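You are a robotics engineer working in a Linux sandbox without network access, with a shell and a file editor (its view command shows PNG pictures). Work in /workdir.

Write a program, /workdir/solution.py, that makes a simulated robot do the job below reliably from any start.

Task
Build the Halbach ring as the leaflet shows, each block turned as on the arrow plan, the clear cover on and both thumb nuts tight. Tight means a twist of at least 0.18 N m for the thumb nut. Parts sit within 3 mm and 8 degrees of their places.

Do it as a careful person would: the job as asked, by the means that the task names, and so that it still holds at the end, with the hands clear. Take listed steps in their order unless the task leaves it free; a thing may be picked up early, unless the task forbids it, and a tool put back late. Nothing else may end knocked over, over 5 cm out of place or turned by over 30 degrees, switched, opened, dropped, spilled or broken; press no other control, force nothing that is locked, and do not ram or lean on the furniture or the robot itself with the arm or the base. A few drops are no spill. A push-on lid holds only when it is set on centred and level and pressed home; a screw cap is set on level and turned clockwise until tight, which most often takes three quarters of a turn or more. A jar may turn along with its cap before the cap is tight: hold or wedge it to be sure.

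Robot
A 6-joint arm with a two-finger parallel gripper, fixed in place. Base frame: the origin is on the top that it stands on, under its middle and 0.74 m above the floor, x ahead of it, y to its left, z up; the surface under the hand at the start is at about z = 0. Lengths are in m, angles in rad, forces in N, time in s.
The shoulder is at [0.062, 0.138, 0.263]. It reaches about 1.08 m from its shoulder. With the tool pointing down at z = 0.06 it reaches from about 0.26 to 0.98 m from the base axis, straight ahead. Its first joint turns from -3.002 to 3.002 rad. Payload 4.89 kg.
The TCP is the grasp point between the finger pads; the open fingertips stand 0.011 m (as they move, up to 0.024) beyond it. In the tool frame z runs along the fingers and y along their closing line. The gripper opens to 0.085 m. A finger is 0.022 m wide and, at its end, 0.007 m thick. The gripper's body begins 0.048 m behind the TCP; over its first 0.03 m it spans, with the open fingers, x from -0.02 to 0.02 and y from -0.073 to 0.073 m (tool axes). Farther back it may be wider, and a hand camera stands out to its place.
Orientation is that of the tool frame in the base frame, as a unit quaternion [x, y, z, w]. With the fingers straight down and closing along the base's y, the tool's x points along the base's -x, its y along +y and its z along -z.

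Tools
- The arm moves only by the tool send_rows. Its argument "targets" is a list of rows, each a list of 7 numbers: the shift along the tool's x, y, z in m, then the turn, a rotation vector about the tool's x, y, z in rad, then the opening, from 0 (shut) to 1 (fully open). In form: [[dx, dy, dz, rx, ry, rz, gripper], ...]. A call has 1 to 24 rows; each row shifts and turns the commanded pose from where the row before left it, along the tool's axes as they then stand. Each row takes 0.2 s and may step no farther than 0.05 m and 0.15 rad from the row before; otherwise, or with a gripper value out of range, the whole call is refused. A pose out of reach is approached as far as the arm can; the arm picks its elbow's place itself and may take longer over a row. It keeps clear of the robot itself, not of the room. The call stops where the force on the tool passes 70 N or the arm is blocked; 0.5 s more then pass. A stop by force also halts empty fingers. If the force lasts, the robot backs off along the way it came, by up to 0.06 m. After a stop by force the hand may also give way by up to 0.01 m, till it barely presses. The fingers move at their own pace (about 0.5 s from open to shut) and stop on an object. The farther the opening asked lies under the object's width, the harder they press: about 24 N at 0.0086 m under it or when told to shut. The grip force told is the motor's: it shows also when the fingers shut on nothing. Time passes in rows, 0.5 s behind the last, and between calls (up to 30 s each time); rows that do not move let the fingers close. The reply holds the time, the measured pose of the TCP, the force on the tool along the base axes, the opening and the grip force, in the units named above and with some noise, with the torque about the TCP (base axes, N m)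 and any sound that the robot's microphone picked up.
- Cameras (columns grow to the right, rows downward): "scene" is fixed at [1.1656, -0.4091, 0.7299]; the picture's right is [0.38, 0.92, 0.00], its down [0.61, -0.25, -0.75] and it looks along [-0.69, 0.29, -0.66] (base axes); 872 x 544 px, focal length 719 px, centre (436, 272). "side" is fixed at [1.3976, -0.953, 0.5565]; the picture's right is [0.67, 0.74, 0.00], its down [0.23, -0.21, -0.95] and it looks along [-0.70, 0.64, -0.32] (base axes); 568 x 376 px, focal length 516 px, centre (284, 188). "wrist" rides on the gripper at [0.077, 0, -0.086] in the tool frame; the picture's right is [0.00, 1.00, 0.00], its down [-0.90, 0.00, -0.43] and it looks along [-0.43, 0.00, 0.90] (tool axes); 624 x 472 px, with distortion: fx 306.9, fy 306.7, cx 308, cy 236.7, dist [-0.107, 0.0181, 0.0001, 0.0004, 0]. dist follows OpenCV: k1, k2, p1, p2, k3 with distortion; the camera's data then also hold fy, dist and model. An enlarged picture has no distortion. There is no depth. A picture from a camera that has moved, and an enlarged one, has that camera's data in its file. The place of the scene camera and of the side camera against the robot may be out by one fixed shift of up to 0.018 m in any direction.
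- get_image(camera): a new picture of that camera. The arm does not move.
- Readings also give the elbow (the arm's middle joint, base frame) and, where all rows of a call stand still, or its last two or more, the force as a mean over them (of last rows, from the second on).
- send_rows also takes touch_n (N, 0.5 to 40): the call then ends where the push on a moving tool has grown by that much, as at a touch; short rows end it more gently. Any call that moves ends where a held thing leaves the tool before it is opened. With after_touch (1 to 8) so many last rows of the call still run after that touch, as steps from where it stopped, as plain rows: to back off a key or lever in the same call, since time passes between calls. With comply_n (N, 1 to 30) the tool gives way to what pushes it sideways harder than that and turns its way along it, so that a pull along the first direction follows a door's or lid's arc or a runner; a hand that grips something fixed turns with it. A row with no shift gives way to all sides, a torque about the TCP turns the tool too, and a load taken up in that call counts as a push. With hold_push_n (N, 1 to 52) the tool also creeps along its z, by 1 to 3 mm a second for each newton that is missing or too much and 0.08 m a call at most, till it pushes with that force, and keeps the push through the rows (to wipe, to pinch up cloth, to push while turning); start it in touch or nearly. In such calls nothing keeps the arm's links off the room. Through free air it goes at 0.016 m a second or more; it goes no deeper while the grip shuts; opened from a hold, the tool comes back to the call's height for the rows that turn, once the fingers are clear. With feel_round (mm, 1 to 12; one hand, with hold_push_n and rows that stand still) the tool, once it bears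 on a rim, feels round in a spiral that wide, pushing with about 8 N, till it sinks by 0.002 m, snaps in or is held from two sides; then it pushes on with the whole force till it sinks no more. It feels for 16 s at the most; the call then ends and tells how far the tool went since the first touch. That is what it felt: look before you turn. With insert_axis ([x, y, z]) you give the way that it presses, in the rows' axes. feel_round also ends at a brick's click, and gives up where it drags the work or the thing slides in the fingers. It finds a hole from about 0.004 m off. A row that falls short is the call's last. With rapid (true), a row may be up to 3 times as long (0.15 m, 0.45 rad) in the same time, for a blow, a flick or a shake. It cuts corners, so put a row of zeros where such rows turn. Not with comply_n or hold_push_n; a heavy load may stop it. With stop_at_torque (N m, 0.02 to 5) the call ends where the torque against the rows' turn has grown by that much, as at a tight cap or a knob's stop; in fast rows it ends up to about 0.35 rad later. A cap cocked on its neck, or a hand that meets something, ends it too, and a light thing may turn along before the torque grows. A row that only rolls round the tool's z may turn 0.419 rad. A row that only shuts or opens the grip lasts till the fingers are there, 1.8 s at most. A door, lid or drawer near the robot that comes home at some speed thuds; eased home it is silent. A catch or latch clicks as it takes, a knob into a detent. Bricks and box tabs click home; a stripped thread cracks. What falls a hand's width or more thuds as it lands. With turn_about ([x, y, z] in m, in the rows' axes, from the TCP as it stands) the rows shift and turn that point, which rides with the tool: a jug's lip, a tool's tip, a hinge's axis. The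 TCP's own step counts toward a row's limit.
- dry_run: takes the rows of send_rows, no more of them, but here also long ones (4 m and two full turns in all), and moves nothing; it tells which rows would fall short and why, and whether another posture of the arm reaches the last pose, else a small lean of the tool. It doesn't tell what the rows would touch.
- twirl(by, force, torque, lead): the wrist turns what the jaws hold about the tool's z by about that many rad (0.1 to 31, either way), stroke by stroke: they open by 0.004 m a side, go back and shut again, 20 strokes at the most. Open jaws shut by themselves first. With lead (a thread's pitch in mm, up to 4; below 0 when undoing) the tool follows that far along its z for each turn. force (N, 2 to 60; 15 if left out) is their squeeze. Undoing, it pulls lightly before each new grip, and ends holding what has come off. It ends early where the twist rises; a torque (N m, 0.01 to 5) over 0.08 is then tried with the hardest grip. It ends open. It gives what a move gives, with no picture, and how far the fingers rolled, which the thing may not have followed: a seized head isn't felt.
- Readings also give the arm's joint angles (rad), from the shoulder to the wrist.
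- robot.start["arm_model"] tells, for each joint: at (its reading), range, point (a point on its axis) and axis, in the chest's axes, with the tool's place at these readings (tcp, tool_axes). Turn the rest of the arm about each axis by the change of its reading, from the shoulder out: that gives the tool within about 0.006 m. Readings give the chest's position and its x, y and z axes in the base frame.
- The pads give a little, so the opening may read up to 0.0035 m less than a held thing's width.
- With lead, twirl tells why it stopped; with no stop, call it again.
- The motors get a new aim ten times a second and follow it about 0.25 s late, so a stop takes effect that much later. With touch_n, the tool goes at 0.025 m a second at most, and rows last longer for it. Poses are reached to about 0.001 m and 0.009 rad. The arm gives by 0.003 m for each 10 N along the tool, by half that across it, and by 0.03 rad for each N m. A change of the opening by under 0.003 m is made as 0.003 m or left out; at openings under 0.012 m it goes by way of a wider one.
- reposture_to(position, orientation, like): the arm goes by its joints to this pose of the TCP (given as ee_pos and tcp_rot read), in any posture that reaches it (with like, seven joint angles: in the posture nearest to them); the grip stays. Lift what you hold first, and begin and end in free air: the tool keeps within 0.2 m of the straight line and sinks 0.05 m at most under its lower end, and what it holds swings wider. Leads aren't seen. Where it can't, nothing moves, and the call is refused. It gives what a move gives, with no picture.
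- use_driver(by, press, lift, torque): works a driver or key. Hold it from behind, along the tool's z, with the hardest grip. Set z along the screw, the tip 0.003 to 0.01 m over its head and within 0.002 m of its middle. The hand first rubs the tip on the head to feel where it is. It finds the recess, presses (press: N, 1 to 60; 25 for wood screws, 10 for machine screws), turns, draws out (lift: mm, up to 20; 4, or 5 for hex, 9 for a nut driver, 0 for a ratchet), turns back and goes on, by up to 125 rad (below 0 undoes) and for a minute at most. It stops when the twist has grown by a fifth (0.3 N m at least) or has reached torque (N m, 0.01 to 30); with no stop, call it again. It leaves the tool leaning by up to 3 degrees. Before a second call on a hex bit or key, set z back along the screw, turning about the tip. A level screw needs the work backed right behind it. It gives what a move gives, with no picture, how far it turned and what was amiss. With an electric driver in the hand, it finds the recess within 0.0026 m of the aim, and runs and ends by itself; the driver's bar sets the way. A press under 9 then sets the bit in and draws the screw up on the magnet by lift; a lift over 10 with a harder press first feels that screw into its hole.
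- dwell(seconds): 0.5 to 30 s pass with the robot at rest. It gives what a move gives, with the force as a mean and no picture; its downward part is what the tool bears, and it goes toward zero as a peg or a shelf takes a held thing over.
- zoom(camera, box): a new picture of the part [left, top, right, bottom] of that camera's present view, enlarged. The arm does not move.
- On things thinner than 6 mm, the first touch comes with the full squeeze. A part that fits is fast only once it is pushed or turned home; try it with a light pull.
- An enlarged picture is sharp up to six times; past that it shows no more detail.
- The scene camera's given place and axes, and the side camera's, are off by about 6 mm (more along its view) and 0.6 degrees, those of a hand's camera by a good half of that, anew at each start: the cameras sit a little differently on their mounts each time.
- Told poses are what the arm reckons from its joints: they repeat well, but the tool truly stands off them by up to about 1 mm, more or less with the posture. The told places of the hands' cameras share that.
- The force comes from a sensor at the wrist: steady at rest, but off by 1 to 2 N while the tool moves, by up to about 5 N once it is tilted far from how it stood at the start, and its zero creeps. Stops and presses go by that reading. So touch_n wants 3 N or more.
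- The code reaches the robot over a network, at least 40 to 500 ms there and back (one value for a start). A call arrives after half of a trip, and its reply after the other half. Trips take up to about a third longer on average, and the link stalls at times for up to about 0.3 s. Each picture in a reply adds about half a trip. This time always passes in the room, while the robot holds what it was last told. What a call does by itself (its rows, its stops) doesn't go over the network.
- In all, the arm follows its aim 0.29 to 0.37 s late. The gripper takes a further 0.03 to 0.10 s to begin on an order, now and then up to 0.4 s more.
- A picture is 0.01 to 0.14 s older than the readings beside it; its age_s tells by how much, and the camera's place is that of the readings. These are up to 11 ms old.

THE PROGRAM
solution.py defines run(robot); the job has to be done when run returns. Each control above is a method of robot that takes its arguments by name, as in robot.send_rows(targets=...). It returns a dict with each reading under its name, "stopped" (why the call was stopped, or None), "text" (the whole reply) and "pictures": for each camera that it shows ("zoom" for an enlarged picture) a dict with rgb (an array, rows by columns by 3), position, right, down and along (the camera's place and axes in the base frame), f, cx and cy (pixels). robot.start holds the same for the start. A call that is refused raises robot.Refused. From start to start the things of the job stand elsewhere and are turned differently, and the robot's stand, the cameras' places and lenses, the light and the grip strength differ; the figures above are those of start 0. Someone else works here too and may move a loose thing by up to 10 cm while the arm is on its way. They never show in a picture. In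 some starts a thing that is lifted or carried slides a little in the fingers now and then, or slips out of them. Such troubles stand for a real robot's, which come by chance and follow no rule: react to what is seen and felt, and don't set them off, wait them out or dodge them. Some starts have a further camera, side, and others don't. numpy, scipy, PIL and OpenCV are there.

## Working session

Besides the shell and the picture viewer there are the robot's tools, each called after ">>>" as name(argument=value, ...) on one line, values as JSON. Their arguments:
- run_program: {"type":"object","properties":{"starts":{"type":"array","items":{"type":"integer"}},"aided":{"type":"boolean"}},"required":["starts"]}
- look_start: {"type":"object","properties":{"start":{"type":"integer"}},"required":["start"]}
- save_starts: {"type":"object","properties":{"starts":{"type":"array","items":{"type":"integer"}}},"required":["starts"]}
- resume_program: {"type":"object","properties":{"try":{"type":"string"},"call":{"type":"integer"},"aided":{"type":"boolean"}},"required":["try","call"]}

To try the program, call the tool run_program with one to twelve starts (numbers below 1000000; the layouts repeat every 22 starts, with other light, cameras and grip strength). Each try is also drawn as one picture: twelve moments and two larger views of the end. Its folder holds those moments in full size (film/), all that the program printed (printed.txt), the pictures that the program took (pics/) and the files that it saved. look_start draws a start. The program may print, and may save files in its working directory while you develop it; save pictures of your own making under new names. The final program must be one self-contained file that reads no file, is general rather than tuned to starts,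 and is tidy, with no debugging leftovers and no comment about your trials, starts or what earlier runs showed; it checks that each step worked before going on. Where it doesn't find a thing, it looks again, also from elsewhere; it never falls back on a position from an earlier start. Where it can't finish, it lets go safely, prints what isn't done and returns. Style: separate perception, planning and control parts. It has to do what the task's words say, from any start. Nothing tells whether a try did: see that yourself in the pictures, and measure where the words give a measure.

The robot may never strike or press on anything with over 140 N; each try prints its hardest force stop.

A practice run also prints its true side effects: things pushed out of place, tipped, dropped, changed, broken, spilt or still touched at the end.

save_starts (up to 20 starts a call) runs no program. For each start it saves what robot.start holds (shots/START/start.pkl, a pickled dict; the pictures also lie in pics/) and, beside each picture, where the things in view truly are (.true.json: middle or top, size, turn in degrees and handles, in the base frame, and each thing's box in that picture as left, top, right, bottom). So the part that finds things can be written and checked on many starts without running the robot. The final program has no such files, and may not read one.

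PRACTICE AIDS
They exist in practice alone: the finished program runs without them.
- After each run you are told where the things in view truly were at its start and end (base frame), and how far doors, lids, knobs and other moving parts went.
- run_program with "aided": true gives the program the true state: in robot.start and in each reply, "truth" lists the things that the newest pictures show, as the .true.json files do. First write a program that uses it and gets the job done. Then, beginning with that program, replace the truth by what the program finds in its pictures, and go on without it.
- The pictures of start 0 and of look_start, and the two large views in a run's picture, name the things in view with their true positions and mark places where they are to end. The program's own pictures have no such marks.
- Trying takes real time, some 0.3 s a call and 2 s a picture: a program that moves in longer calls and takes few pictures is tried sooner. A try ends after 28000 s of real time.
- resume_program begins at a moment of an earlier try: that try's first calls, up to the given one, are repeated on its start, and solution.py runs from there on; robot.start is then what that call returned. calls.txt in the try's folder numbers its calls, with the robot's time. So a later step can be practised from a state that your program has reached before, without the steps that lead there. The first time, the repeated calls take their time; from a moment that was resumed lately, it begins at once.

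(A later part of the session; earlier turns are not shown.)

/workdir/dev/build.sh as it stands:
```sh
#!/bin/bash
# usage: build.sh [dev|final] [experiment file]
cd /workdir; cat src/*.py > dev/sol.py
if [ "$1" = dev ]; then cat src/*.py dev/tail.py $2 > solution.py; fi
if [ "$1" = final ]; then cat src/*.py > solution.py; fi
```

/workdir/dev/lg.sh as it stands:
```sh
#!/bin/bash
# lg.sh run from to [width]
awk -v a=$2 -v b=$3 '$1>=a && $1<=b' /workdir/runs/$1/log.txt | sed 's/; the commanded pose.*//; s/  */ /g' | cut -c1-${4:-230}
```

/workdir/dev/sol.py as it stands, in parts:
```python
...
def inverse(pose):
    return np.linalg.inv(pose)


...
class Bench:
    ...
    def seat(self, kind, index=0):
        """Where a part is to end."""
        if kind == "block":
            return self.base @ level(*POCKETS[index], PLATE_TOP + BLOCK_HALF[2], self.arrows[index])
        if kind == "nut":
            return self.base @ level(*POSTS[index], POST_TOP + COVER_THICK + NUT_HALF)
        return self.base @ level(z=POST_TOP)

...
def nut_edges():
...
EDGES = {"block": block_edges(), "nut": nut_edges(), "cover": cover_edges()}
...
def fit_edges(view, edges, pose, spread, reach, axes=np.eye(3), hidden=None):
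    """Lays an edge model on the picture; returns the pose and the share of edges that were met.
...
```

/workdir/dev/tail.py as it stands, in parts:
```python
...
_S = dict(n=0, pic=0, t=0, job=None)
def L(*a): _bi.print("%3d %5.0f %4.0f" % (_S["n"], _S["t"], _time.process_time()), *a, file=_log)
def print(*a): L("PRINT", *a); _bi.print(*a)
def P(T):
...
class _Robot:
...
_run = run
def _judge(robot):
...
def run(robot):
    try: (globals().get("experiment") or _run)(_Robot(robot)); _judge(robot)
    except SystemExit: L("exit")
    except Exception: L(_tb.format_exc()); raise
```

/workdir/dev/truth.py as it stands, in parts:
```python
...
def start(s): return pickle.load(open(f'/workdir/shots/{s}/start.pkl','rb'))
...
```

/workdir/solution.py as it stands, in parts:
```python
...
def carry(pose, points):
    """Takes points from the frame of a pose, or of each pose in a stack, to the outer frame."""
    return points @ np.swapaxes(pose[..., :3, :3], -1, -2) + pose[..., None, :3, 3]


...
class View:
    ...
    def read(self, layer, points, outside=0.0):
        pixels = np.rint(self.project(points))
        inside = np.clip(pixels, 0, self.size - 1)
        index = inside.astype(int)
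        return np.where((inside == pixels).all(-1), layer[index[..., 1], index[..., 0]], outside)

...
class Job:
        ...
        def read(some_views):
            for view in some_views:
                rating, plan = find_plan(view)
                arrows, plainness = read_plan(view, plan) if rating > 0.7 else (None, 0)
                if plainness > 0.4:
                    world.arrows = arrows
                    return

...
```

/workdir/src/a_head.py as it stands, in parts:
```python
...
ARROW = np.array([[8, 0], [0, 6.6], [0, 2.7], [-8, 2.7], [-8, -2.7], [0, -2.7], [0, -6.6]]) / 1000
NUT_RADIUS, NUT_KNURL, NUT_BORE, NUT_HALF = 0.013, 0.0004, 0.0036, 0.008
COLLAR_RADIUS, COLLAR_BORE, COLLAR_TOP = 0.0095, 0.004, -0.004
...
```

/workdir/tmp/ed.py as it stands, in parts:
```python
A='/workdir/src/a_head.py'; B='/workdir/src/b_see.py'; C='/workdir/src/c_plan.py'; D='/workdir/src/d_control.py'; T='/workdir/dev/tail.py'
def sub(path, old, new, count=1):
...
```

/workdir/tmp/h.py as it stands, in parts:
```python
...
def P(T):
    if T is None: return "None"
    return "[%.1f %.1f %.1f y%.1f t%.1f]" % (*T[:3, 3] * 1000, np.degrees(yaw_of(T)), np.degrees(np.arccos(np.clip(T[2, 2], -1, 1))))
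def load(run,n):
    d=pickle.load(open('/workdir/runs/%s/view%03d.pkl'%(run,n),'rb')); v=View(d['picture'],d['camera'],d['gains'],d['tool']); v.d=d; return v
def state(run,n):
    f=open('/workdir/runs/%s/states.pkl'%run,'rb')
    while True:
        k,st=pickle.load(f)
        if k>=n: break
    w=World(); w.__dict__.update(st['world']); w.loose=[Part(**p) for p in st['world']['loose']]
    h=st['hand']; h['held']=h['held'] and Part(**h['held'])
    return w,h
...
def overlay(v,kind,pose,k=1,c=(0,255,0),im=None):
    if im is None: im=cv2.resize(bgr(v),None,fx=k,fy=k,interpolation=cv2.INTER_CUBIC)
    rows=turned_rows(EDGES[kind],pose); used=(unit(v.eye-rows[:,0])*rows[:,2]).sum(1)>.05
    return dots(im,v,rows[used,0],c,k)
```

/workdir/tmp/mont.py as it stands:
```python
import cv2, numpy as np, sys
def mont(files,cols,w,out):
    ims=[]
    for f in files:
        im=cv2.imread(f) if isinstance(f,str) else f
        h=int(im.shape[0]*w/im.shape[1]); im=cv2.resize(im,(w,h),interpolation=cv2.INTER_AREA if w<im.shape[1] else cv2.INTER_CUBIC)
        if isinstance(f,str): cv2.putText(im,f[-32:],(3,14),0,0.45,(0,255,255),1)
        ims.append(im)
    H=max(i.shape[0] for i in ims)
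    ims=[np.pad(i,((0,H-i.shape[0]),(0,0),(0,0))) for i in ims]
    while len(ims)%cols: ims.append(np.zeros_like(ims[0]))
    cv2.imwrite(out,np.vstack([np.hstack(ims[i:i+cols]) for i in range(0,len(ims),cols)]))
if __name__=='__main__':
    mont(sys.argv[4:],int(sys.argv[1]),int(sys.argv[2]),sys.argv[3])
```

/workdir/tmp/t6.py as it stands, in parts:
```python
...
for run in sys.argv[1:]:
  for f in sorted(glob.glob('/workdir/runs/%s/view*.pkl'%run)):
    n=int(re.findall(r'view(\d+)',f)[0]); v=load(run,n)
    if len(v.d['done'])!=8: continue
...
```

```bash
cd /workdir && dev/lg.sh 020_start10 352 371 | grep -v send_rows; dev/lg.sh 020_start4 344 362 | grep -v send_rows;  grep -h "measure_seated" runs/020_start*/log.txt | grep " nut " | head -0; cd tmp; cat > t7.py <<'E'
from h import *
import re
ims=[]
for run,a,b in (('020_start10',352,370),('020_start4',344,362)):
  for f in sorted(glob.glob('/workdir/runs/%s/view*.pkl'%run)):
    n=int(re.findall(r'view(\d+)',f)[0])
    if not a<=n<=b: continue
    v=load(run,n)
    if v.focal<500: continue
    w,h=state(run,n); seat=w.seat('nut',w.threaded)
    q,s=fit_edges(v,EDGES['nut'],seat,(0.001, 0.001, 0.003, 0.03, 0.03, 0),.002)
    im=overlay(v,'nut',q); cv2.putText(im,'%d %.2f %s'%(n,s,P(inverse(seat)@q)),(3,24),0,.7,(0,0,255),2); ims.append(im)
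mont(ims,3,460,'o.png')
E
python3 t7.py
```

```text
358 490 39 zoom
358 490 39 measure_seated nut [566.3 -257.2 59.0 y179.7 t0.0] [472.3 -256.8 0.0 y179.7 t0.0] -> ([565.5 -257.0 62.0 y179.7 t0.9] True)
358 490 39 is_seated nut 0 -> False
358 490 39 > locate_base 
361 492 39 zoom
361 492 39 base fit [472.1 -257.2 -0.0 y179.9 t0.0] 0.75
361 492 39 track_base -> True
361 492 39 locate_base -> 
364 494 39 zoom
364 494 39 measure_seated nut [566.1 -257.4 59.0 y179.9 t0.0] [472.1 -257.2 0.0 y179.9 t0.0] -> ([565.8 -256.8 62.5 y179.9 t0.7] True)
364 494 39 is_seated nut 0 -> False
364 494 39 > locate_base 
367 495 39 zoom
367 495 39 base fit [472.1 -257.3 -0.1 y179.9 t0.0] 0.75
367 495 39 track_base -> True
367 495 39 locate_base -> 
370 497 39 zoom
370 497 39 measure_seated nut [566.1 -257.5 59.0 y179.9 t0.0] [472.1 -257.3 0.0 y179.9 t0.0] -> ([565.4 -256.7 63.1 y179.9 t0.7] True)
370 497 39 is_seated nut 0 -> False
370 497 39 PRINT Setback: the nut is not seen in its seat.
370 497 39 > recover 
350 504 28 zoom
350 504 28 measure_seated nut [589.5 180.9 59.0 y-141.5 t0.0] [515.9 122.4 0.0 y-141.5 t0.0] -> ([588.7 180.3 61.5 y-141.5 t0.9] True)
350 504 28 is_seated nut 0 -> False
350 504 28 > locate_base 
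353 506 28 zoom
353 506 28 base fit [516.2 122.2 0.0 y-141.5 t0.0] 0.71
353 506 28 track_base -> True
353 506 28 locate_base -> 
356 508 28 zoom
356 508 28 measure_seated nut [589.7 180.8 59.0 y-141.5 t0.0] [516.2 122.2 0.0 y-141.5 t0.0] -> ([588.6 180.9 62.0 y-141.5 t0.8] True)
356 508 28 is_seated nut 0 -> False
356 508 28 > locate_base 
359 510 28 zoom
359 510 28 base fit [516.3 122.0 -0.1 y-141.4 t0.0] 0.71
359 510 28 track_base -> True
359 510 28 locate_base -> 
362 512 28 zoom
362 512 28 measure_seated nut [589.8 180.6 59.0 y-141.4 t0.0] [516.3 122.0 0.0 y-141.4 t0.0] -> ([588.6 180.5 62.6 y-141.4 t0.8] True)
362 512 28 is_seated nut 0 -> False
362 512 28 PRINT Setback: the nut is not seen in its seat.
362 512 28 > recover 
```

View /workdir/tmp/o.png

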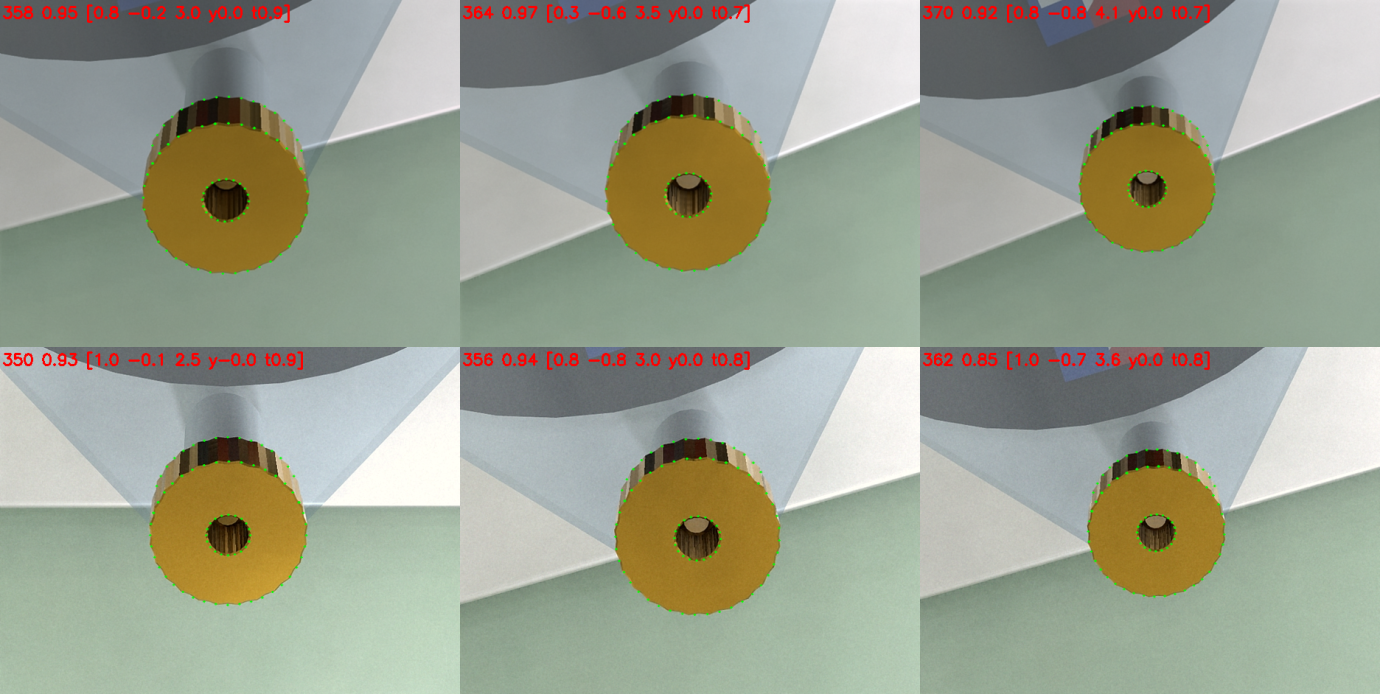

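```bash
cd /workdir/tmp; cat > t7.py <<'E'
from h import *
import re,sol
V=[]
for run in sorted(glob.glob('/workdir/runs/019_*')+glob.glob('/workdir/runs/020_*')):
    ns=[int(l.split()[0]) for l in open(run+'/log.txt') if 'measure_seated' in l and ' nut ' in l][:4]
    run=run.split('/')[-1]
    for n in ns:
        try: v=load(run,n)
        except: continue
        w,h=state(run,n-1)
        if w.threaded is None: continue
        V.append((v,w.seat('nut',w.threaded)))
for k in (.0004,.0003,.0002,.0001):
    sol.NUT_KNURL=k; E=sol.nut_edges()
    R=np.array([[*(q:=fit_edges(v,E,seat,(0.001, 0.001, 0.003, 0.03, 0.03, 0),.002))[0][:3,3]*1000-seat[:3,3]*1000,q[1]] for v,seat in V])
    print(k,len(R),'z',np.percentile(R[:,2],[0,10,50,90,100]),'xy',np.percentile(np.hypot(R[:,0],R[:,1]),[50,90,100]),'share',np.percentile(R[:,3],[0,10,50]))
E
python3 t7.py
```

```text
0.0004 36 z [1.167 1.455 2.592 3.049 4.14 ] xy [1.131 1.597 2.118] share [0.761 0.82  0.881]
0.0003 36 z [0.083 0.357 1.479 1.958 2.715] xy [0.684 1.222 1.805] share [0.772 0.821 0.892]
0.0002 36 z [-1.053 -0.714  0.284  0.742  1.101] xy [0.432 0.892 1.395] share [0.815 0.837 0.898]
0.0001 36 z [-2.104 -1.819 -1.061 -0.504 -0.443] xy [0.591 0.998 1.107] share [0.804 0.839 0.891]
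```

```bash
cd /workdir; sed -i 's/NUT_HALF = 0.013, 0.0004,/NUT_HALF = 0.013, 0.0002,/' src/a_head.py; grep -n "NUT_KNURL, " src/a_head.py; for r in runs/01[689]_* runs/020_*; do grep -h -B3 "slipped out" $r/log.txt | grep "send_rows" | tail -n 20 | grep -B1 "left the\|holds nothing\|slip" | sed "s|^|${r#runs/} |; s/  */ /g" | cut -c1-170; done | grep -v -- "--$" | head -60; grep -h PRINT runs/01[689]_*/log.txt runs/020_*/log.txt | cut -c16- | sort | uniq -c | sort -rn
```

```text
36:NUT_RADIUS, NUT_KNURL, NUT_BORE, NUT_HALF = 0.013, 0.0002, 0.0036, 0.008
018_start2 26 52 11 send_rows 1 [ 346.4 -311.3 43.4] q7 -2.42 F [0.0, -0.2, 1.1] Tz 0.01 gap 0.02 31.3 
018_start2 27 54 11 send_rows 7 [ 339.7 -346.6 107. ] q7 -2.54 F [0.3, -0.6, -0.1] Tz 0.0 gap 0.0101 0.0 stopped in row 5: the held thing left the tool; the commanded pos
018_start2 153 249 24 send_rows 1 [ 281.8 -265.1 42.9] q7 -1.27 F [0.0, 0.2, 0.6] Tz 0.0 gap 0.02 31.8 
018_start2 154 251 24 send_rows 17 [ 280.3 -411.7 129.7] q7 -0.60 F [-0.8, 0.2, 0.2] Tz -0.01 gap 0.0095 0.1 stopped in row 10: the held thing left the tool; the commande
018_start3 133 197 17 send_rows 1 [789.7 421.7 43.3] q7 -2.19 F [0.3, 0.5, 1.2] Tz 0.01 gap 0.0199 37.2 
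018_start3 134 202 17 send_rows 24 [575.3 273.3 109.9] q7 0.23 F [0.7, 0.8, -0.1] Tz -0.01 gap 0.0095 0.0 stopped in row 22: the held thing left the tool; the commanded p
019_start10 41 74 12 send_rows 1 [485.1 -29.4 42.6] q7 0.58 F [0.0, 0.7, 0.6] Tz 0.02 gap 0.02 26.8 
019_start10 42 76 12 send_rows 10 [482.5 -91.7 106.5] q7 0.57 F [0.5, -0.2, 0.2] Tz 0.01 gap 0.0079 0.1 stopped in row 6: the held thing left the tool; the commanded pose
019_start11 69 122 13 send_rows 1 [585.8 370.9 43.7] q7 0.84 F [0.3, 0.6, 0.4] Tz 0.01 gap 0.02 40.3 
019_start11 70 124 13 send_rows 17 [578.9 333.8 106.4] q7 1.03 F [-0.7, 0.2, -0.1] Tz -0.02 gap 0.0097 0.1 stopped in row 6: the held thing left the tool; the commanded p
019_start11 149 274 19 send_rows 1 [469.1 330.5 43.4] q7 0.17 F [-0.8, 0.2, 0.8] Tz 0.02 gap 0.02 40.7 
019_start11 150 275 19 send_rows 18 [470.2 324.1 105.6] q7 0.10 F [-1.3, -0.1, 0.0] Tz 0.0 gap 0.0097 0.1 stopped in row 4: the held thing left the tool; the commanded po
019_start16 98 160 15 send_rows 1 [377.6 313.4 43.5] q7 2.46 F [-0.2, 0.5, -0.2] Tz 0.01 gap 0.02 25.5 
019_start16 99 162 15 send_rows 10 [430.7 197.1 108.8] q7 2.33 F [-0.4, 0.1, -0.6] Tz 0.01 gap 0.01 0.0 stopped in row 7: the held thing left the tool; the commanded pose
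019_start16 155 249 21 send_rows 1 [335.2 -54.7 29.2] q7 -0.89 F [-0.3, 1.3, 0.3] Tz 0.12 gap 0.0448 28.5 
019_start16 156 251 22 send_rows 7 [364.9 -86.1 104.4] q7 -0.95 F [0.8, 0.1, 0.2] Tz 0.01 gap 0.0328 0.1 stopped in row 5: the held thing left the tool; the commanded pos
019_start2 216 344 24 send_rows 1 [ 113.9 -658.4 28.5] q7 -2.08 F [0.3, 0.2, 0.5] Tz -0.01 gap 0.0256 32.7 
019_start2 217 346 24 send_rows 10 [ 135.7 -624.6 105.7] q7 -2.16 F [-0.3, 0.8, -0.3] Tz -0.02 gap 0.0151 0.3 stopped in row 5: the held thing left the tool; the commande
019_start2 321 540 29 send_rows 2 [ 280.7 -311.3 43.4] q7 -2.47 F [-0.9, 0.8, -0.4] Tz 0.03 gap 0.0151 0.0 stopped in row 2: the held thing left the tool; the commanded p
019_start5 101 146 13 send_rows 1 [ 670.7 -292.8 42.3] q7 0.92 F [-0.2, 0.3, -0.4] Tz -0.03 gap 0.02 29.7 
019_start5 102 148 13 send_rows 13 [ 635.7 -262.7 106.4] q7 1.23 F [-0.2, -0.2, -0.7] Tz -0.02 gap 0.0099 0.0 stopped in row 6: the held thing left the tool; the commande
020_start2 58 79 15 send_rows 1 [ 231.8 -262.6 44.2] q7 -2.24 F [-0.3, 0.3, 0.3] Tz 0.0 gap 0.02 31.0 
020_start2 60 82 15 send_rows 20 [ 235.8 -410.7 108.6] q7 -1.03 F [-0.3, 0.3, 0.0] Tz -0.01 gap 0.0101 0.2 stopped in row 13: the held thing left the tool; the commanded 
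020_start2 150 185 22 send_rows 1 [ 209.3 -314.4 42.9] q7 1.35 F [0.0, 0.5, 0.7] Tz 0.0 gap 0.02 31.3 
020_start2 152 186 22 send_rows 15 [ 213.7 -322.5 129.7] q7 1.32 F [-0.2, 0.5, 0.2] Tz 0.02 gap 0.0095 0.0 stopped in row 4: the held thing left the tool; the commanded p
020_start2 182 226 32 send_rows 1 [ 327.6 -268.6 25.4] q7 -0.05 F [0.1, -2.1, 6.5] Tz -0.11 gap 0.02 34.7 
020_start2 184 230 32 send_rows 17 [ 325.2 -250.5 104.8] q7 0.67 F [0.1, -0.2, -0.5] Tz 0.0 gap 0.0085 0.1 stopped in row 11: the held thing left the tool; the commanded 
     40 PRINT Setback: the nut is not seen in its seat.
     19 PRINT The ring is built and both nuts are tight.
     13 PRINT Setback: a move was stopped: the arm fell short of its aim.
     11 PRINT Setback: the block slipped out of the fingers.
      6 PRINT Setback: there is no way to grasp the nut at [0.69 0.06].
      6 PRINT Setback: no block could be taken.
      4 PRINT Not done: 1 nut(s) still to be fitted.
      4 PRINT Giving up: the nut is not seen in its seat.
      3 PRINT Setback: the nut has slid too far in the fingers.
      2 PRINT The hand could not be withdrawn: a move was stopped: the arm fell short of its aim.
      2 PRINT Setback: the nut slipped out of the fingers.
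      2 PRINT Setback: the nut did not go into its seat.
      2 PRINT Setback: the fingers closed to 0.010 m, which is not the block's width.
      2 PRINT Not done: 2 nut(s) still to be fitted.
      2 PRINT Giving up: a move was stopped: the arm fell short of its aim.
      1 PRINT Setback: there is no way to grasp the nut at [0.72 0.08].
      1 PRINT Setback: there is no way to grasp the nut at [ 0.41 -0.04].
      1 PRINT Setback: the nut does not come tight.
      1 PRINT Setback: the fingers closed to 0.009 m, which is not the block's width.
      1 PRINT Setback: the fingers closed to 0.008 m, which is not the block's width.
      1 PRINT Setback: the cover slipped out of the fingers.
      1 PRINT Not done: 7 block(s), 1 cover(s), 2 nut(s) still to be fitted.
      1 PRINT Not done: 3 block(s), 1 cover(s), 2 nut(s) still to be fitted.
      1 PRINT Giving up: there is no way to grasp the nut at [0.69 0.06].
      1 PRINT Giving up: the nut does not come tight.
      1  PRINT Setback: no block could be taken.
      1  PRINT Not done: 7 block(s), 1 cover(s), 2 nut(s) still to be fitted.
      1  PRINT Giving up: no block could be taken.
```

```bash
cd /workdir; cat > dev/x_drop.py <<'E'

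_P = dict(block=0.3, cover=0.55, nut=0.55)
class _Dropper:
    def __init__(s, r):
        s.r = r; s.start = r.start; s.Refused = r.Refused; s.count = {}
        s.rng = np.random.default_rng(int(np.asarray(r.start["pictures"]["wrist"]["rgb"], np.int64).sum()) + _SEED)
    def __getattr__(s, name): return getattr(s.r, name)
    def send_rows(s, **k):
        job = _S["job"]; h = job.hand.held; t = k["targets"]
        if h is not None and len(k) == 1 and len(t) >= 6:
            key = (h.kind, len(job.world.done))
            if s.rng.random() < _P[h.kind] * (1, .3, 0)[s.count.get(key, 0)]:
                s.count[key] = s.count.get(key, 0) + 1
                n = int(s.rng.integers(max(3, len(t) // 2) if s.rng.random() < .5 else 3, len(t) + 1))
                rows = [list(r) for r in t[:n + 2]]
                rows += [[0.] * 6 + [t[0][6]]] * (n + 2 - len(rows))
                rows = [r[:6] + [r[6] + (0.2 if i >= n - 1 else 0)] for i, r in enumerate(rows)][:24]
                s.r.send_rows(targets=rows)
                r = dict(s.r.send_rows(targets=[[0.] * 6 + [t[0][6]]]))
                r["stopped"] = "the held thing left the tool (induced)"
                L("INDUCED", h.kind, n, len(t), np.array(r["ee_pos"]) * 1000, "rel base", carry(inverse(job.world.base), np.array([r["ee_pos"]]))[0] * 1000)
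                if "truth" in s.start:
                    tr = s.r.get_image(camera="scene").get("truth"); tr = tr["things"] if isinstance(tr, dict) else tr
                    for x in tr:
                        if h.kind in x["name"] and np.linalg.norm(np.array(x["centre"][:2]) - r["ee_pos"][:2]) < .13: L("   TRUE", {a: b for a, b in x.items() if a not in ("box", "name")})
                return r
        return s.r.send_rows(**k)
_SEED = 0
def experiment(robot): _run(_Dropper(robot))
E
python3 - <<'E'
import re
s=open('/workdir/dev/tail.py').read()
s=s.replace('def print(*a): L("PRINT", *a); _bi.print(*a)','''_seen = {}
def print(*a):
    L("PRINT", *a); _seen[a] = _seen.get(a, 0) + 1''')
s=s.replace('''    try: (globals().get("experiment") or _run)(_Robot(robot)); _judge(robot)''','''    try:
        (globals().get("experiment") or _run)(_Robot(robot))
        _bi.print(" | ".join("%dx %s" % (n, a[0].replace("Setback: ", "")) for a, n in _seen.items())); _judge(robot)''')
open('/workdir/dev/tail.py','w').write(s)
E
dev/build.sh dev dev/x_drop.py; python3 -c "import ast;ast.parse(open('solution.py').read())"
```

```text
(no output)
```

>>> run_program(starts=[0,1,3,5,6,7], aided=true)

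```text
start 0: the program ran to its end; ended at 1360 s after 1034 calls; force stops 0; side effects: none; picture: runs/021_start0/film.png
truly, at the start (base frame, m): ring base middle [0.508, -0.068, 0.029], turned -2.0 degrees; arrow block middle [0.268, -0.042, 0.016], turned 6.0 degrees; arrow block middle [0.343, -0.048, 0.016], turned 134.0 degrees; arrow block middle [0.587, -0.218, 0.016], turned 119.0 degrees; arrow block middle [0.153, -0.29, 0.016], turned 95.0 degrees; arrow block middle [0.208, -0.176, 0.016], turned -148.0 degrees; arrow block middle [0.357, -0.246, 0.016], turned 81.0 degrees; arrow block middle [0.334, 0.022, 0.016], turned -94.0 degrees; arrow block middle [0.359, -0.127, 0.016], turned 66.0 degrees; clear cover middle [0.73, -0.045, 0.014], turned 90.0 degrees; thumb nut middle [0.844, -0.018, 0.008], turned 150.0 degrees; thumb nut middle [0.595, -0.277, 0.008], turned -162.0 degrees; leaflet middle [0.684, 0.199, 0.133], turned -5.0 degrees; arrow plan middle [0.276, 0.2, 0.133], turned 0.0 degrees
truly, at the end (base frame, m): ring base middle [0.519, -0.07, 0.029], turned -3.0 degrees; arrow block middle [0.523, -0.004, 0.03], turned -3.0 degrees; arrow block middle [0.464, -0.056, 0.03], turned 177.0 degrees; arrow block middle [0.557, -0.101, 0.03], turned 87.0 degrees; arrow block middle [0.561, -0.023, 0.03], turned -93.0 degrees; arrow block middle [0.575, -0.063, 0.03], turned 177.0 degrees; arrow block middle [0.516, -0.115, 0.03], turned -3.0 degrees; arrow block middle [0.478, -0.096, 0.03], turned -93.0 degrees; arrow block middle [0.482, -0.018, 0.03], turned 86.0 degrees; clear cover middle [0.52, -0.06, 0.06], turned -3.0 degrees; thumb nut middle [0.865, -0.058, 0.008], turned -85.0 degrees; thumb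 nut middle [0.426, -0.054, 0.059], turned 18.0 degrees; leaflet middle [0.684, 0.199, 0.133], turned -5.0 degrees
3x the block slipped out of the fingers. | 1x the nut slipped out of the fingers. | 6x a move was stopped: stopped in row 2: the arm was blocked (forearm on something outside); the commanded pose is now the measured one. | 6x the nut holds fast on the base. | 1x Giving up: a move was stopped: stopped in row 2: the arm was blocked (forearm on something outside); the commanded pose is now the measured one. | 1x Not done: 1 nut(s) still to be fitted.
JUDGE blocks ok 8/8 worst [1.5 1. ] cover [0.5] nuts [(256.8, 0.008), (1.1, 0.059)]

start 1: the program ran to its end; ended at 504 s after 397 calls; force stops 0; side effects: none; picture: runs/021_start1/film.png
truly, at the start (base frame, m): ring base middle [0.202, 0.403, 0.029], turned 77.0 degrees; arrow block middle [0.345, 0.641, 0.016], turned 85.0 degrees; arrow block middle [0.252, 0.719, 0.016], turned 19.0 degrees; arrow block middle [0.201, 0.605, 0.016], turned -77.0 degrees; arrow block middle [0.367, 0.346, 0.016], turned 108.0 degrees; arrow block middle [0.316, 0.563, 0.016], turned -174.0 degrees; arrow block middle [0.272, 0.617, 0.016], turned -9.0 degrees; arrow block middle [-0.008, 0.527, 0.016], turned 101.0 degrees; arrow block middle [0.429, 0.36, 0.016], turned 6.0 degrees; clear cover middle [0.343, 0.094, 0.014], turned 81.0 degrees; thumb nut middle [0.223, 0.131, 0.008], turned -171.0 degrees; thumb nut middle [0.209, -0.109, 0.008], turned 143.0 degrees
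truly, at the end (base frame, m): ring base middle [0.202, 0.403, 0.029], turned 77.0 degrees; arrow block middle [0.247, 0.392, 0.03], turned 77.0 degrees; arrow block middle [0.18, 0.351, 0.03], turned -103.0 degrees; arrow block middle [0.206, 0.46, 0.03], turned -103.0 degrees; arrow block middle [0.24, 0.435, 0.03], turned 167.0 degrees; arrow block middle [0.145, 0.377, 0.03], turned 167.0 degrees; arrow block middle [0.138, 0.419, 0.03], turned 77.0 degrees; arrow block middle [0.164, 0.454, 0.03], turned -13.0 degrees; arrow block middle [0.222, 0.358, 0.03], turned -13.0 degrees; clear cover middle [0.193, 0.406, 0.06], turned 77.0 degrees; thumb nut middle [0.171, 0.314, 0.059], turned 16.0 degrees; thumb nut middle [0.214, 0.497, 0.059], turned -84.0 degrees; arrow plan middle [0.535, 0.587, 0.133], turned -80.0 degrees
1x the cover slipped out of the fingers. | 1x The ring is built and both nuts are tight.
JUDGE blocks ok 8/8 worst [1.9 0. ] cover [1.1] nuts [(0.4, 0.059), (0.6, 0.059)]

start 3: the program ran to its end; ended at 3768 s after 2626 calls; force stops 0; side effects: none; picture: runs/021_start3/film.png
truly, at the start (base frame, m): ring base middle [0.436, 0.228, 0.029], turned 117.0 degrees; arrow block middle [0.707, 0.205, 0.016], turned -26.0 degrees; arrow block middle [0.581, 0.319, 0.016], turned -23.0 degrees; arrow block middle [0.671, 0.282, 0.016], turned -15.0 degrees; arrow block middle [0.537, 0.539, 0.016], turned -97.0 degrees; arrow block middle [0.71, 0.348, 0.016], turned 119.0 degrees; arrow block middle [0.613, 0.054, 0.016], turned 99.0 degrees; arrow block middle [0.758, 0.188, 0.016], turned 95.0 degrees; arrow block middle [0.789, 0.421, 0.016], turned -124.0 degrees; clear cover middle [0.337, -0.078, 0.014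], turned -45.0 degrees; thumb nut middle [0.29, -0.212, 0.008], turned 109.0 degrees; thumb nut middle [0.237, 0.086, 0.008], turned 89.0 degrees; arrow plan middle [0.831, 0.068, 0.133], turned -139.0 degrees; leaflet middle [0.55, -0.244, 0.133], turned -133.0 degrees
truly, at the end (base frame, m): ring base middle [0.435, 0.228, 0.029], turned 117.0 degrees; arrow block middle [0.409, 0.17, 0.03], turned -153.0 degrees; arrow block middle [0.452, 0.173, 0.03], turned -64.0 degrees; arrow block middle [0.373, 0.241, 0.03], turned 26.0 degrees; arrow block middle [0.401, 0.274, 0.03], turned -63.0 degrees; arrow block middle [0.444, 0.276, 0.03], turned -154.0 degrees; arrow block middle [0.476, 0.248, 0.03], turned 117.0 degrees; arrow block middle [0.377, 0.199, 0.03], turned 117.0 degrees; arrow block middle [0.479, 0.206, 0.03], turned 26.0 degrees; clear cover middle [0.358, 0.113, 0.038], turned -52.0 degrees; thumb nut middle [0.29, -0.212, 0.008], turned 109.0 degrees; thumb nut middle [0.237, 0.086, 0.008], turned 89.0 degrees; arrow plan middle [0.831, 0.068, 0.133], turned -139.0 degrees
4x the block slipped out of the fingers. | 1x the fingers closed to 0.009 m, which is not the block's width. | 1x the cover slipped out of the fingers. | 2x the fingers touched something before they were round the cover. | 2x no cover could be taken. | 8x there is no way to grasp the cover at [-0.15 -0.11]. | 1x Giving up: there is no way to grasp the cover at [-0.15 -0.11]. | 1x Not done: 1 cover(s), 2 nut(s) still to be fitted.
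JUDGE blocks ok 8/8 worst [1.3 1. ] cover [131.6] nuts [(397.8, 0.008), (243.3, 0.008)]

start 5: the program ran to its end; ended at 2230 s after 1661 calls; force stops 0; side effects: none; picture: runs/021_start5/film.png
truly, at the start (base frame, m): ring base middle [0.477, -0.149, 0.029], turned 15.0 degrees; arrow block middle [0.671, -0.292, 0.016], turned -180.0 degrees; arrow block middle [0.741, -0.142, 0.016], turned -108.0 degrees; arrow block middle [0.68, -0.159, 0.016], turned 39.0 degrees; arrow block middle [0.431, -0.382, 0.016], turned -58.0 degrees; arrow block middle [0.64, -0.36, 0.016], turned 133.0 degrees; arrow block middle [0.482, -0.308, 0.016], turned -37.0 degrees; arrow block middle [0.693, -0.217, 0.016], turned -1.0 degrees; arrow block middle [0.848, -0.375, 0.016], turned -94.0 degrees; clear cover middle [0.183, -0.299, 0.014], turned -86.0 degrees; thumb nut middle [0.264, -0.115, 0.008], turned 145.0 degrees; thumb nut middle [0.331, -0.332, 0.008], turned 27.0 degrees; leaflet middle [0.221, -0.555, 0.133], turned 177.0 degrees
truly, at the end (base frame, m): ring base middle [0.477, -0.149, 0.029], turned 15.0 degrees; arrow block middle [0.425, -0.111, 0.03], turned 105.0 degrees; arrow block middle [0.502, -0.09, 0.03], turned -75.0 degrees; arrow block middle [0.522, -0.167, 0.03], turned 105.0 degrees; arrow block middle [0.446, -0.188, 0.03], turned -75.0 degrees; arrow block middle [0.528, -0.125, 0.03], turned -164.0 degrees; arrow block middle [0.489, -0.193, 0.03], turned 15.0 degrees; arrow block middle [0.459, -0.086, 0.03], turned 15.0 degrees; arrow block middle [0.42, -0.154, 0.03], turned -164.0 degrees; clear cover middle [0.363, -0.247, 0.029], turned -27.0 degrees; thumb nut middle [0.264, -0.115, 0.008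], turned 145.0 degrees; thumb nut middle [0.331, -0.332, 0.008], turned 27.0 degrees; leaflet middle [0.221, -0.555, 0.133], turned 177.0 degrees; arrow plan middle [0.658, -0.535, 0.133], turned -179.0 degrees
5x the block slipped out of the fingers. | 1x the fingers closed to 0.010 m, which is not the block's width. | 3x no block could be taken. | 1x the cover slipped out of the fingers. | 1x the fingers closed to 0.032 m, which is not the cover's width. | 1x the fingers closed to 0.033 m, which is not the cover's width. | 10x the fingers touched something before they were round the cover. | 1x Giving up: the fingers touched something before they were round the cover. | 1x Not done: 1 cover(s), 2 nut(s) still to be fitted.
JUDGE blocks ok 8/8 worst [1.2 1. ] cover [158.0] nuts [(138.8, 0.008), (183.6, 0.008)]

start 6: the program ran to its end; ended at 963 s after 1015 calls; force stops 0; side effects: none; picture: runs/021_start6/film.png
truly, at the start (base frame, m): ring base middle [0.457, -0.291, 0.029], turned 82.0 degrees; arrow block middle [0.615, -0.315, 0.016], turned -96.0 degrees; arrow block middle [0.681, -0.191, 0.016], turned -78.0 degrees; arrow block middle [0.751, -0.222, 0.016], turned 156.0 degrees; arrow block middle [0.82, -0.382, 0.016], turned -96.0 degrees; arrow block middle [0.448, -0.105, 0.016], turned -171.0 degrees; arrow block middle [0.661, -0.357, 0.016], turned -71.0 degrees; arrow block middle [0.607, -0.15, 0.016], turned -77.0 degrees; arrow block middle [0.625, -0.071, 0.016], turned -53.0 degrees; clear cover middle [0.217, -0.256, 0.014], turned -92.0 degrees; thumb nut middle [0.394, -0.076, 0.008], turned -161.0 degrees; thumb nut middle [0.08, -0.398, 0.008], turned 128.0 degrees; arrow plan middle [0.736, -0.539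, 0.133], turned -177.0 degrees; leaflet middle [0.244, -0.547, 0.133], turned 179.0 degrees
truly, at the end (base frame, m): ring base middle [0.457, -0.291, 0.029], turned 82.0 degrees; arrow block middle [0.455, -0.234, 0.03], turned -98.0 degrees; arrow block middle [0.439, -0.344, 0.03], turned -98.0 degrees; arrow block middle [0.751, -0.222, 0.016], turned 156.0 degrees; arrow block middle [0.82, -0.382, 0.016], turned -96.0 degrees; arrow block middle [0.402, -0.323, 0.03], turned 172.0 degrees; arrow block middle [0.491, -0.255, 0.03], turned 172.0 degrees; arrow block middle [0.48, -0.334, 0.03], turned -8.0 degrees; arrow block middle [0.682, -0.157, 0.016], turned -80.0 degrees; clear cover middle [0.217, -0.256, 0.014], turned -92.0 degrees; thumb nut middle [0.394, -0.076, 0.008], turned -161.0 degrees; thumb nut middle [0.08, -0.398, 0.008], turned 128.0 degrees
3x the block slipped out of the fingers. | 12x no block could be taken. | 1x Giving up: no block could be taken. | 1x Not done: 3 block(s), 1 cover(s), 2 nut(s) still to be fitted.
JUDGE blocks ok 5/8 worst [328.8 178. ] cover [237.0] nuts [(146.7, 0.008), (358.0, 0.008)]

start 7: the program ran to its end; ended at 647 s after 506 calls; force stops 0; side effects: none; picture: runs/021_start7/film.png
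truly, at the start (base frame, m): ring base middle [0.488, -0.204, 0.029], turned -174.0 degrees; arrow block middle [0.751, -0.162, 0.016], turned -25.0 degrees; arrow block middle [0.899, -0.068, 0.016], turned -20.0 degrees; arrow block middle [0.734, -0.241, 0.016], turned 132.0 degrees; arrow block middle [0.732, -0.011, 0.016], turned 117.0 degrees; arrow block middle [0.665, -0.33, 0.016], turned 82.0 degrees; arrow block middle [0.69, -0.282, 0.016], turned -53.0 degrees; arrow block middle [0.803, -0.087, 0.016], turned -166.0 degrees; arrow block middle [0.644, -0.22, 0.016], turned 102.0 degrees; clear cover middle [0.27, -0.255, 0.014], turned -90.0 degrees; thumb nut middle [0.134, -0.231, 0.008], turned 25.0 degrees; thumb nut middle [0.103, -0.302, 0.008], turned 172.0 degrees
truly, at the end (base frame, m): ring base middle [0.487, -0.203, 0.029], turned -174.0 degrees; arrow block middle [0.445, -0.177, 0.03], turned -84.0 degrees; arrow block middle [0.545, -0.208, 0.03], turned 6.0 degrees; arrow block middle [0.483, -0.158, 0.03], turned -174.0 degrees; arrow block middle [0.494, -0.269, 0.03], turned -174.0 degrees; arrow block middle [0.453, -0.257, 0.03], turned 95.0 degrees; arrow block middle [0.532, -0.249, 0.03], turned -84.0 degrees; arrow block middle [0.433, -0.219, 0.03], turned 6.0 degrees; arrow block middle [0.524, -0.17, 0.03], turned 96.0 degrees; clear cover middle [0.489, -0.214, 0.06], turned 5.0 degrees; thumb nut middle [0.395, -0.223, 0.059], turned -48.0 degrees; thumb nut middle [0.582, -0.204, 0.059], turned -118.0 degrees; arrow plan middle [0.759, -0.501, 0.133], turned 173.0 degrees; leaflet middle [0.301, -0.504, 0.133], turned 177.0 degrees
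2x the block slipped out of the fingers. | 1x the cover slipped out of the fingers. | 2x the nut slipped out of the fingers. | 1x The ring is built and both nuts are tight.
JUDGE blocks ok 8/8 worst [1.6 1. ] cover [1.4] nuts [(0.5, 0.059), (1.0, 0.059)]
```

```bash
cd /workdir; for s in 0 3 5 6; do echo == $s; grep -n "INDUCED\|TRUE\|PRINT" runs/021_start$s/log.txt | cut -d: -f2- | sed 's/  */ /g' | cut -c1-200 | head -24; done
```

```text
== 0
 41 56 13 INDUCED block 6 7 [545.7 -98.4 113.7] rel base [ 39.29 -39.27 113.7 ]
 42 56 13 TRUE {'centre': [0.567, -0.162, 0.03], 'size': [0.02, 0.02, 0.032], 'yaw': 106.0, 'tilt': 0, 'foot_top_z': [0.014, 0.046]}
 42 56 13 PRINT Setback: the block slipped out of the fingers.
174 221 24 INDUCED block 4 9 [ 394.2 -167.2 108.7] rel base [-109.42 -113.98 108.7 ]
175 221 24 TRUE {'centre': [0.452, -0.055, 0.03], 'size': [0.02, 0.02, 0.032], 'yaw': 177.0, 'tilt': 0, 'foot_top_z': [0.014, 0.046]}
175 221 24 TRUE {'centre': [0.506, -0.113, 0.03], 'size': [0.02, 0.02, 0.032], 'yaw': -2.0, 'tilt': 0, 'foot_top_z': [0.014, 0.046]}
175 221 24 TRUE {'centre': [0.333, -0.227, 0.016], 'size': [0.02, 0.02, 0.032], 'yaw': -135.0, 'tilt': 0, 'foot_top_z': [0.0, 0.032]}
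175 221 24 PRINT Setback: the block slipped out of the fingers.
209 265 27 INDUCED block 7 10 [ 346.7 -218.2 105.1] rel base [-154.55 -166.75 105.1 ]
210 265 27 TRUE {'centre': [0.312, -0.141, 0.016], 'size': [0.02, 0.02, 0.032], 'yaw': -6.0, 'tilt': 0, 'foot_top_z': [0.0, 0.032]}
210 265 27 PRINT Setback: the block slipped out of the fingers.
363 472 35 INDUCED nut 3 9 [762.8 -32.3 106.3] rel base [253.55 35.66 106.3 ]
364 472 35 TRUE {'centre': [0.865, -0.058, 0.008], 'size': [0.026, 0.026, 0.016], 'yaw': -85.0, 'tilt': 180, 'foot_top_z': [0.0, 0.016]}
364 472 35 PRINT Setback: the nut slipped out of the fingers.
377 490 40 PRINT Setback: a move was stopped: stopped in row 2: the arm was blocked (forearm on something outside); the commanded pose is now the measured one.
393 510 46 PRINT Setback: a move was stopped: stopped in row 2: the arm was blocked (forearm on something outside); the commanded pose is now the measured one.
419 535 49 PRINT Setback: the nut holds fast on the base.
434 549 50 PRINT Setback: the nut holds fast on the base.
506 645 57 PRINT Setback: the nut holds fast on the base.
578 745 65 PRINT Setback: the nut holds fast on the base.
648 842 77 PRINT Setback: a move was stopped: stopped in row 2: the arm was blocked (forearm on something outside); the commanded pose is now the measured one.
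736 960 94 PRINT Setback: a move was stopped: stopped in row 2: the arm was blocked (forearm on something outside); the commanded pose is now the measured one.
811 1060 102 PRINT Setback: the nut holds fast on the base.
883 1155 110 PRINT Setback: the nut holds fast on the base.
== 3
102 119 14 INDUCED block 12 19 [501.9 183.1 110.1] rel base [-70.41 -48.92 110.1 ]
103 119 14 TRUE {'centre': [0.562, 0.19, 0.03], 'size': [0.02, 0.02, 0.032], 'yaw': -89.0, 'tilt': 0, 'foot_top_z': [0.014, 0.046]}
103 119 14 TRUE {'centre': [0.452, 0.173, 0.03], 'size': [0.02, 0.02, 0.032], 'yaw': -64.0, 'tilt': 0, 'foot_top_z': [0.014, 0.046]}
103 119 14 TRUE {'centre': [0.476, 0.248, 0.03], 'size': [0.02, 0.02, 0.032], 'yaw': 117.0, 'tilt': 0, 'foot_top_z': [0.014, 0.046]}
103 119 14 PRINT Setback: the block slipped out of the fingers.
154 171 19 PRINT Setback: the fingers closed to 0.009 m, which is not the block's width.
171 184 20 INDUCED block 11 14 [629.3 326.6 105.1] rel base [ 1.7 -226.88 105.1 ]
172 184 20 TRUE {'centre': [0.664, 0.308, 0.01], 'size': [0.02, 0.02, 0.032], 'yaw': -32.0, 'tilt': 90, 'foot_top_z': [0.0, 0.02]}
172 184 20 PRINT Setback: the block slipped out of the fingers.
228 244 25 INDUCED block 8 10 [401.2 273.7 113.1] rel base [ 55.99 0.72 113.1 ]
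229 244 25 TRUE {'centre': [0.409, 0.17, 0.03], 'size': [0.02, 0.02, 0.032], 'yaw': -153.0, 'tilt': 0, 'foot_top_z': [0.014, 0.046]}
229 244 25 TRUE {'centre': [0.452, 0.173, 0.03], 'size': [0.02, 0.02, 0.032], 'yaw': -64.0, 'tilt': 0, 'foot_top_z': [0.014, 0.046]}
229 244 25 TRUE {'centre': [0.373, 0.241, 0.03], 'size': [0.02, 0.02, 0.032], 'yaw': 27.0, 'tilt': 0, 'foot_top_z': [0.014, 0.046]}
229 244 25 TRUE {'centre': [0.445, 0.356, 0.03], 'size': [0.02, 0.02, 0.032], 'yaw': -75.0, 'tilt': 0, 'foot_top_z': [0.014, 0.046]}
229 244 25 TRUE {'centre': [0.444, 0.276, 0.03], 'size': [0.02, 0.02, 0.032], 'yaw': -154.0, 'tilt': 0, 'foot_top_z': [0.014, 0.046]}
229 244 25 TRUE {'centre': [0.476, 0.248, 0.03], 'size': [0.02, 0.02, 0.032], 'yaw': 117.0, 'tilt': 0, 'foot_top_z': [0.014, 0.046]}
229 244 25 TRUE {'centre': [0.377, 0.198, 0.03], 'size': [0.02, 0.02, 0.032], 'yaw': 116.0, 'tilt': 0, 'foot_top_z': [0.014, 0.046]}
229 244 25 PRINT Setback: the block slipped out of the fingers.
264 278 28 INDUCED block 5 24 [741.7 388.6 105.6] rel base [ 7.16 -355.12 105.6 ]
265 278 28 TRUE {'centre': [0.78, 0.414, 0.016], 'size': [0.02, 0.02, 0.032], 'yaw': -130.0, 'tilt': 0, 'foot_top_z': [0.0, 0.032]}
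265 278 28 PRINT Setback: the block slipped out of the fingers.
303 322 30 INDUCED cover 11 11 [426.2 223.6 106.5] rel base [ -0.26 0.25 106.5 ]
304 322 30 TRUE {'centre': [0.358, 0.113, 0.038], 'size': [0.216, 0.15, 0.028], 'yaw': -52.0, 'tilt': 19, 'foot_top_z': [-0.007, 0.083]}
304 322 30 PRINT Setback: the cover slipped out of the fingers.
== 5
 41 51 9 INDUCED block 5 8 [ 442. -231.5 111.3] rel base [-55.13 -80.58 111.3 ]
 42 51 9 TRUE {'centre': [0.482, -0.308, 0.016], 'size': [0.02, 0.02, 0.032], 'yaw': -37.0, 'tilt': 0, 'foot_top_z': [0.0, 0.032]}
 42 51 9 PRINT Setback: the block slipped out of the fingers.
 75 82 12 INDUCED block 4 8 [ 439.7 -266.8 109. ] rel base [ -66.64 -114.15 109. ]
 76 82 12 TRUE {'centre': [0.431, -0.365, 0.016], 'size': [0.02, 0.02, 0.032], 'yaw': -59.0, 'tilt': 0, 'foot_top_z': [0.0, 0.032]}
 76 82 12 TRUE {'centre': [0.489, -0.193, 0.03], 'size': [0.02, 0.02, 0.032], 'yaw': 15.0, 'tilt': 0, 'foot_top_z': [0.014, 0.046]}
 76 82 12 PRINT Setback: the block slipped out of the fingers.
107 116 15 PRINT Setback: the fingers closed to 0.010 m, which is not the block's width.
220 232 20 INDUCED block 6 14 [ 652.9 -274.6 108. ] rel base [ 136.5 -178.11 108. ]
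221 232 20 PRINT Setback: the block slipped out of the fingers.
303 328 40 PRINT Setback: the block slipped out of the fingers.
320 347 43 INDUCED block 7 9 [ 785.9 -335.1 89.5] rel base [ 248.44 -272.01 89.5 ]
321 347 43 TRUE {'centre': [0.785, -0.338, 0.01], 'size': [0.02, 0.02, 0.032], 'yaw': 152.0, 'tilt': 90, 'foot_top_z': [0.0, 0.02]}
321 347 43 PRINT Setback: the block slipped out of the fingers.
391 433 63 PRINT Setback: no block could be taken.
461 526 85 PRINT Setback: no block could be taken.
531 617 105 PRINT Setback: no block could be taken.
624 723 119 INDUCED cover 12 16 [ 429.8 -170.4 106.1] rel base [-50.7 -18.33 106.1 ]
625 723 119 TRUE {'centre': [0.356, -0.235, 0.042], 'size': [0.216, 0.15, 0.028], 'yaw': -23.0, 'tilt': 23, 'foot_top_z': [-0.003, 0.087]}
625 723 119 PRINT Setback: the cover slipped out of the fingers.
635 733 121 PRINT Setback: the fingers closed to 0.032 m, which is not the cover's width.
648 745 122 PRINT Setback: the fingers closed to 0.033 m, which is not the cover's width.
739 868 140 PRINT Setback: the fingers touched something before they were round the cover.
816 980 154 PRINT Setback: the fingers touched something before they were round the cover.
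== 6
 60 70 15 INDUCED block 5 9 [ 419.6 -244.9 110.3] rel base [ 40.95 33.79 110.3 ]
 61 70 15 TRUE {'centre': [0.455, -0.234, 0.03], 'size': [0.02, 0.02, 0.032], 'yaw': -98.0, 'tilt': 0, 'foot_top_z': [0.014, 0.046]}
 61 70 15 TRUE {'centre': [0.443, -0.129, 0.016], 'size': [0.02, 0.02, 0.032], 'yaw': -173.0, 'tilt': 0, 'foot_top_z': [0.0, 0.032]}
 61 70 15 PRINT Setback: the block slipped out of the fingers.
135 156 20 INDUCED block 7 10 [ 474.2 -322.8 112.2] rel base [-29.4 -31.54 112.2 ]
136 156 20 TRUE {'centre': [0.455, -0.234, 0.03], 'size': [0.02, 0.02, 0.032], 'yaw': -98.0, 'tilt': 0, 'foot_top_z': [0.014, 0.046]}
136 156 20 TRUE {'centre': [0.402, -0.323, 0.03], 'size': [0.02, 0.02, 0.032], 'yaw': 172.0, 'tilt': 0, 'foot_top_z': [0.014, 0.046]}
136 156 20 TRUE {'centre': [0.491, -0.255, 0.03], 'size': [0.02, 0.02, 0.032], 'yaw': 172.0, 'tilt': 0, 'foot_top_z': [0.014, 0.046]}
136 156 20 TRUE {'centre': [0.48, -0.334, 0.03], 'size': [0.02, 0.02, 0.032], 'yaw': -8.0, 'tilt': 0, 'foot_top_z': [0.014, 0.046]}
136 156 20 PRINT Setback: the block slipped out of the fingers.
169 193 23 INDUCED block 24 24 [ 450.4 -229.4 129.9] rel base [ 59.83 3.95 129.9 ]
170 193 23 TRUE {'centre': [0.455, -0.234, 0.03], 'size': [0.02, 0.02, 0.032], 'yaw': -98.0, 'tilt': 0, 'foot_top_z': [0.014, 0.046]}
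170 193 23 TRUE {'centre': [0.439, -0.344, 0.03], 'size': [0.02, 0.02, 0.032], 'yaw': -98.0, 'tilt': 0, 'foot_top_z': [0.014, 0.046]}
170 193 23 TRUE {'centre': [0.402, -0.323, 0.03], 'size': [0.02, 0.02, 0.032], 'yaw': 172.0, 'tilt': 0, 'foot_top_z': [0.014, 0.046]}
170 193 23 TRUE {'centre': [0.491, -0.255, 0.03], 'size': [0.02, 0.02, 0.032], 'yaw': 172.0, 'tilt': 0, 'foot_top_z': [0.014, 0.046]}
170 193 23 TRUE {'centre': [0.48, -0.334, 0.03], 'size': [0.02, 0.02, 0.032], 'yaw': -8.0, 'tilt': 0, 'foot_top_z': [0.014, 0.046]}
170 193 23 PRINT Setback: the block slipped out of the fingers.
237 251 42 PRINT Setback: no block could be taken.
307 314 64 PRINT Setback: no block could be taken.
377 378 84 PRINT Setback: no block could be taken.
447 441 105 PRINT Setback: no block could be taken.
517 504 126 PRINT Setback: no block could be taken.
587 566 147 PRINT Setback: no block could be taken.
657 630 169 PRINT Setback: no block could be taken.
```

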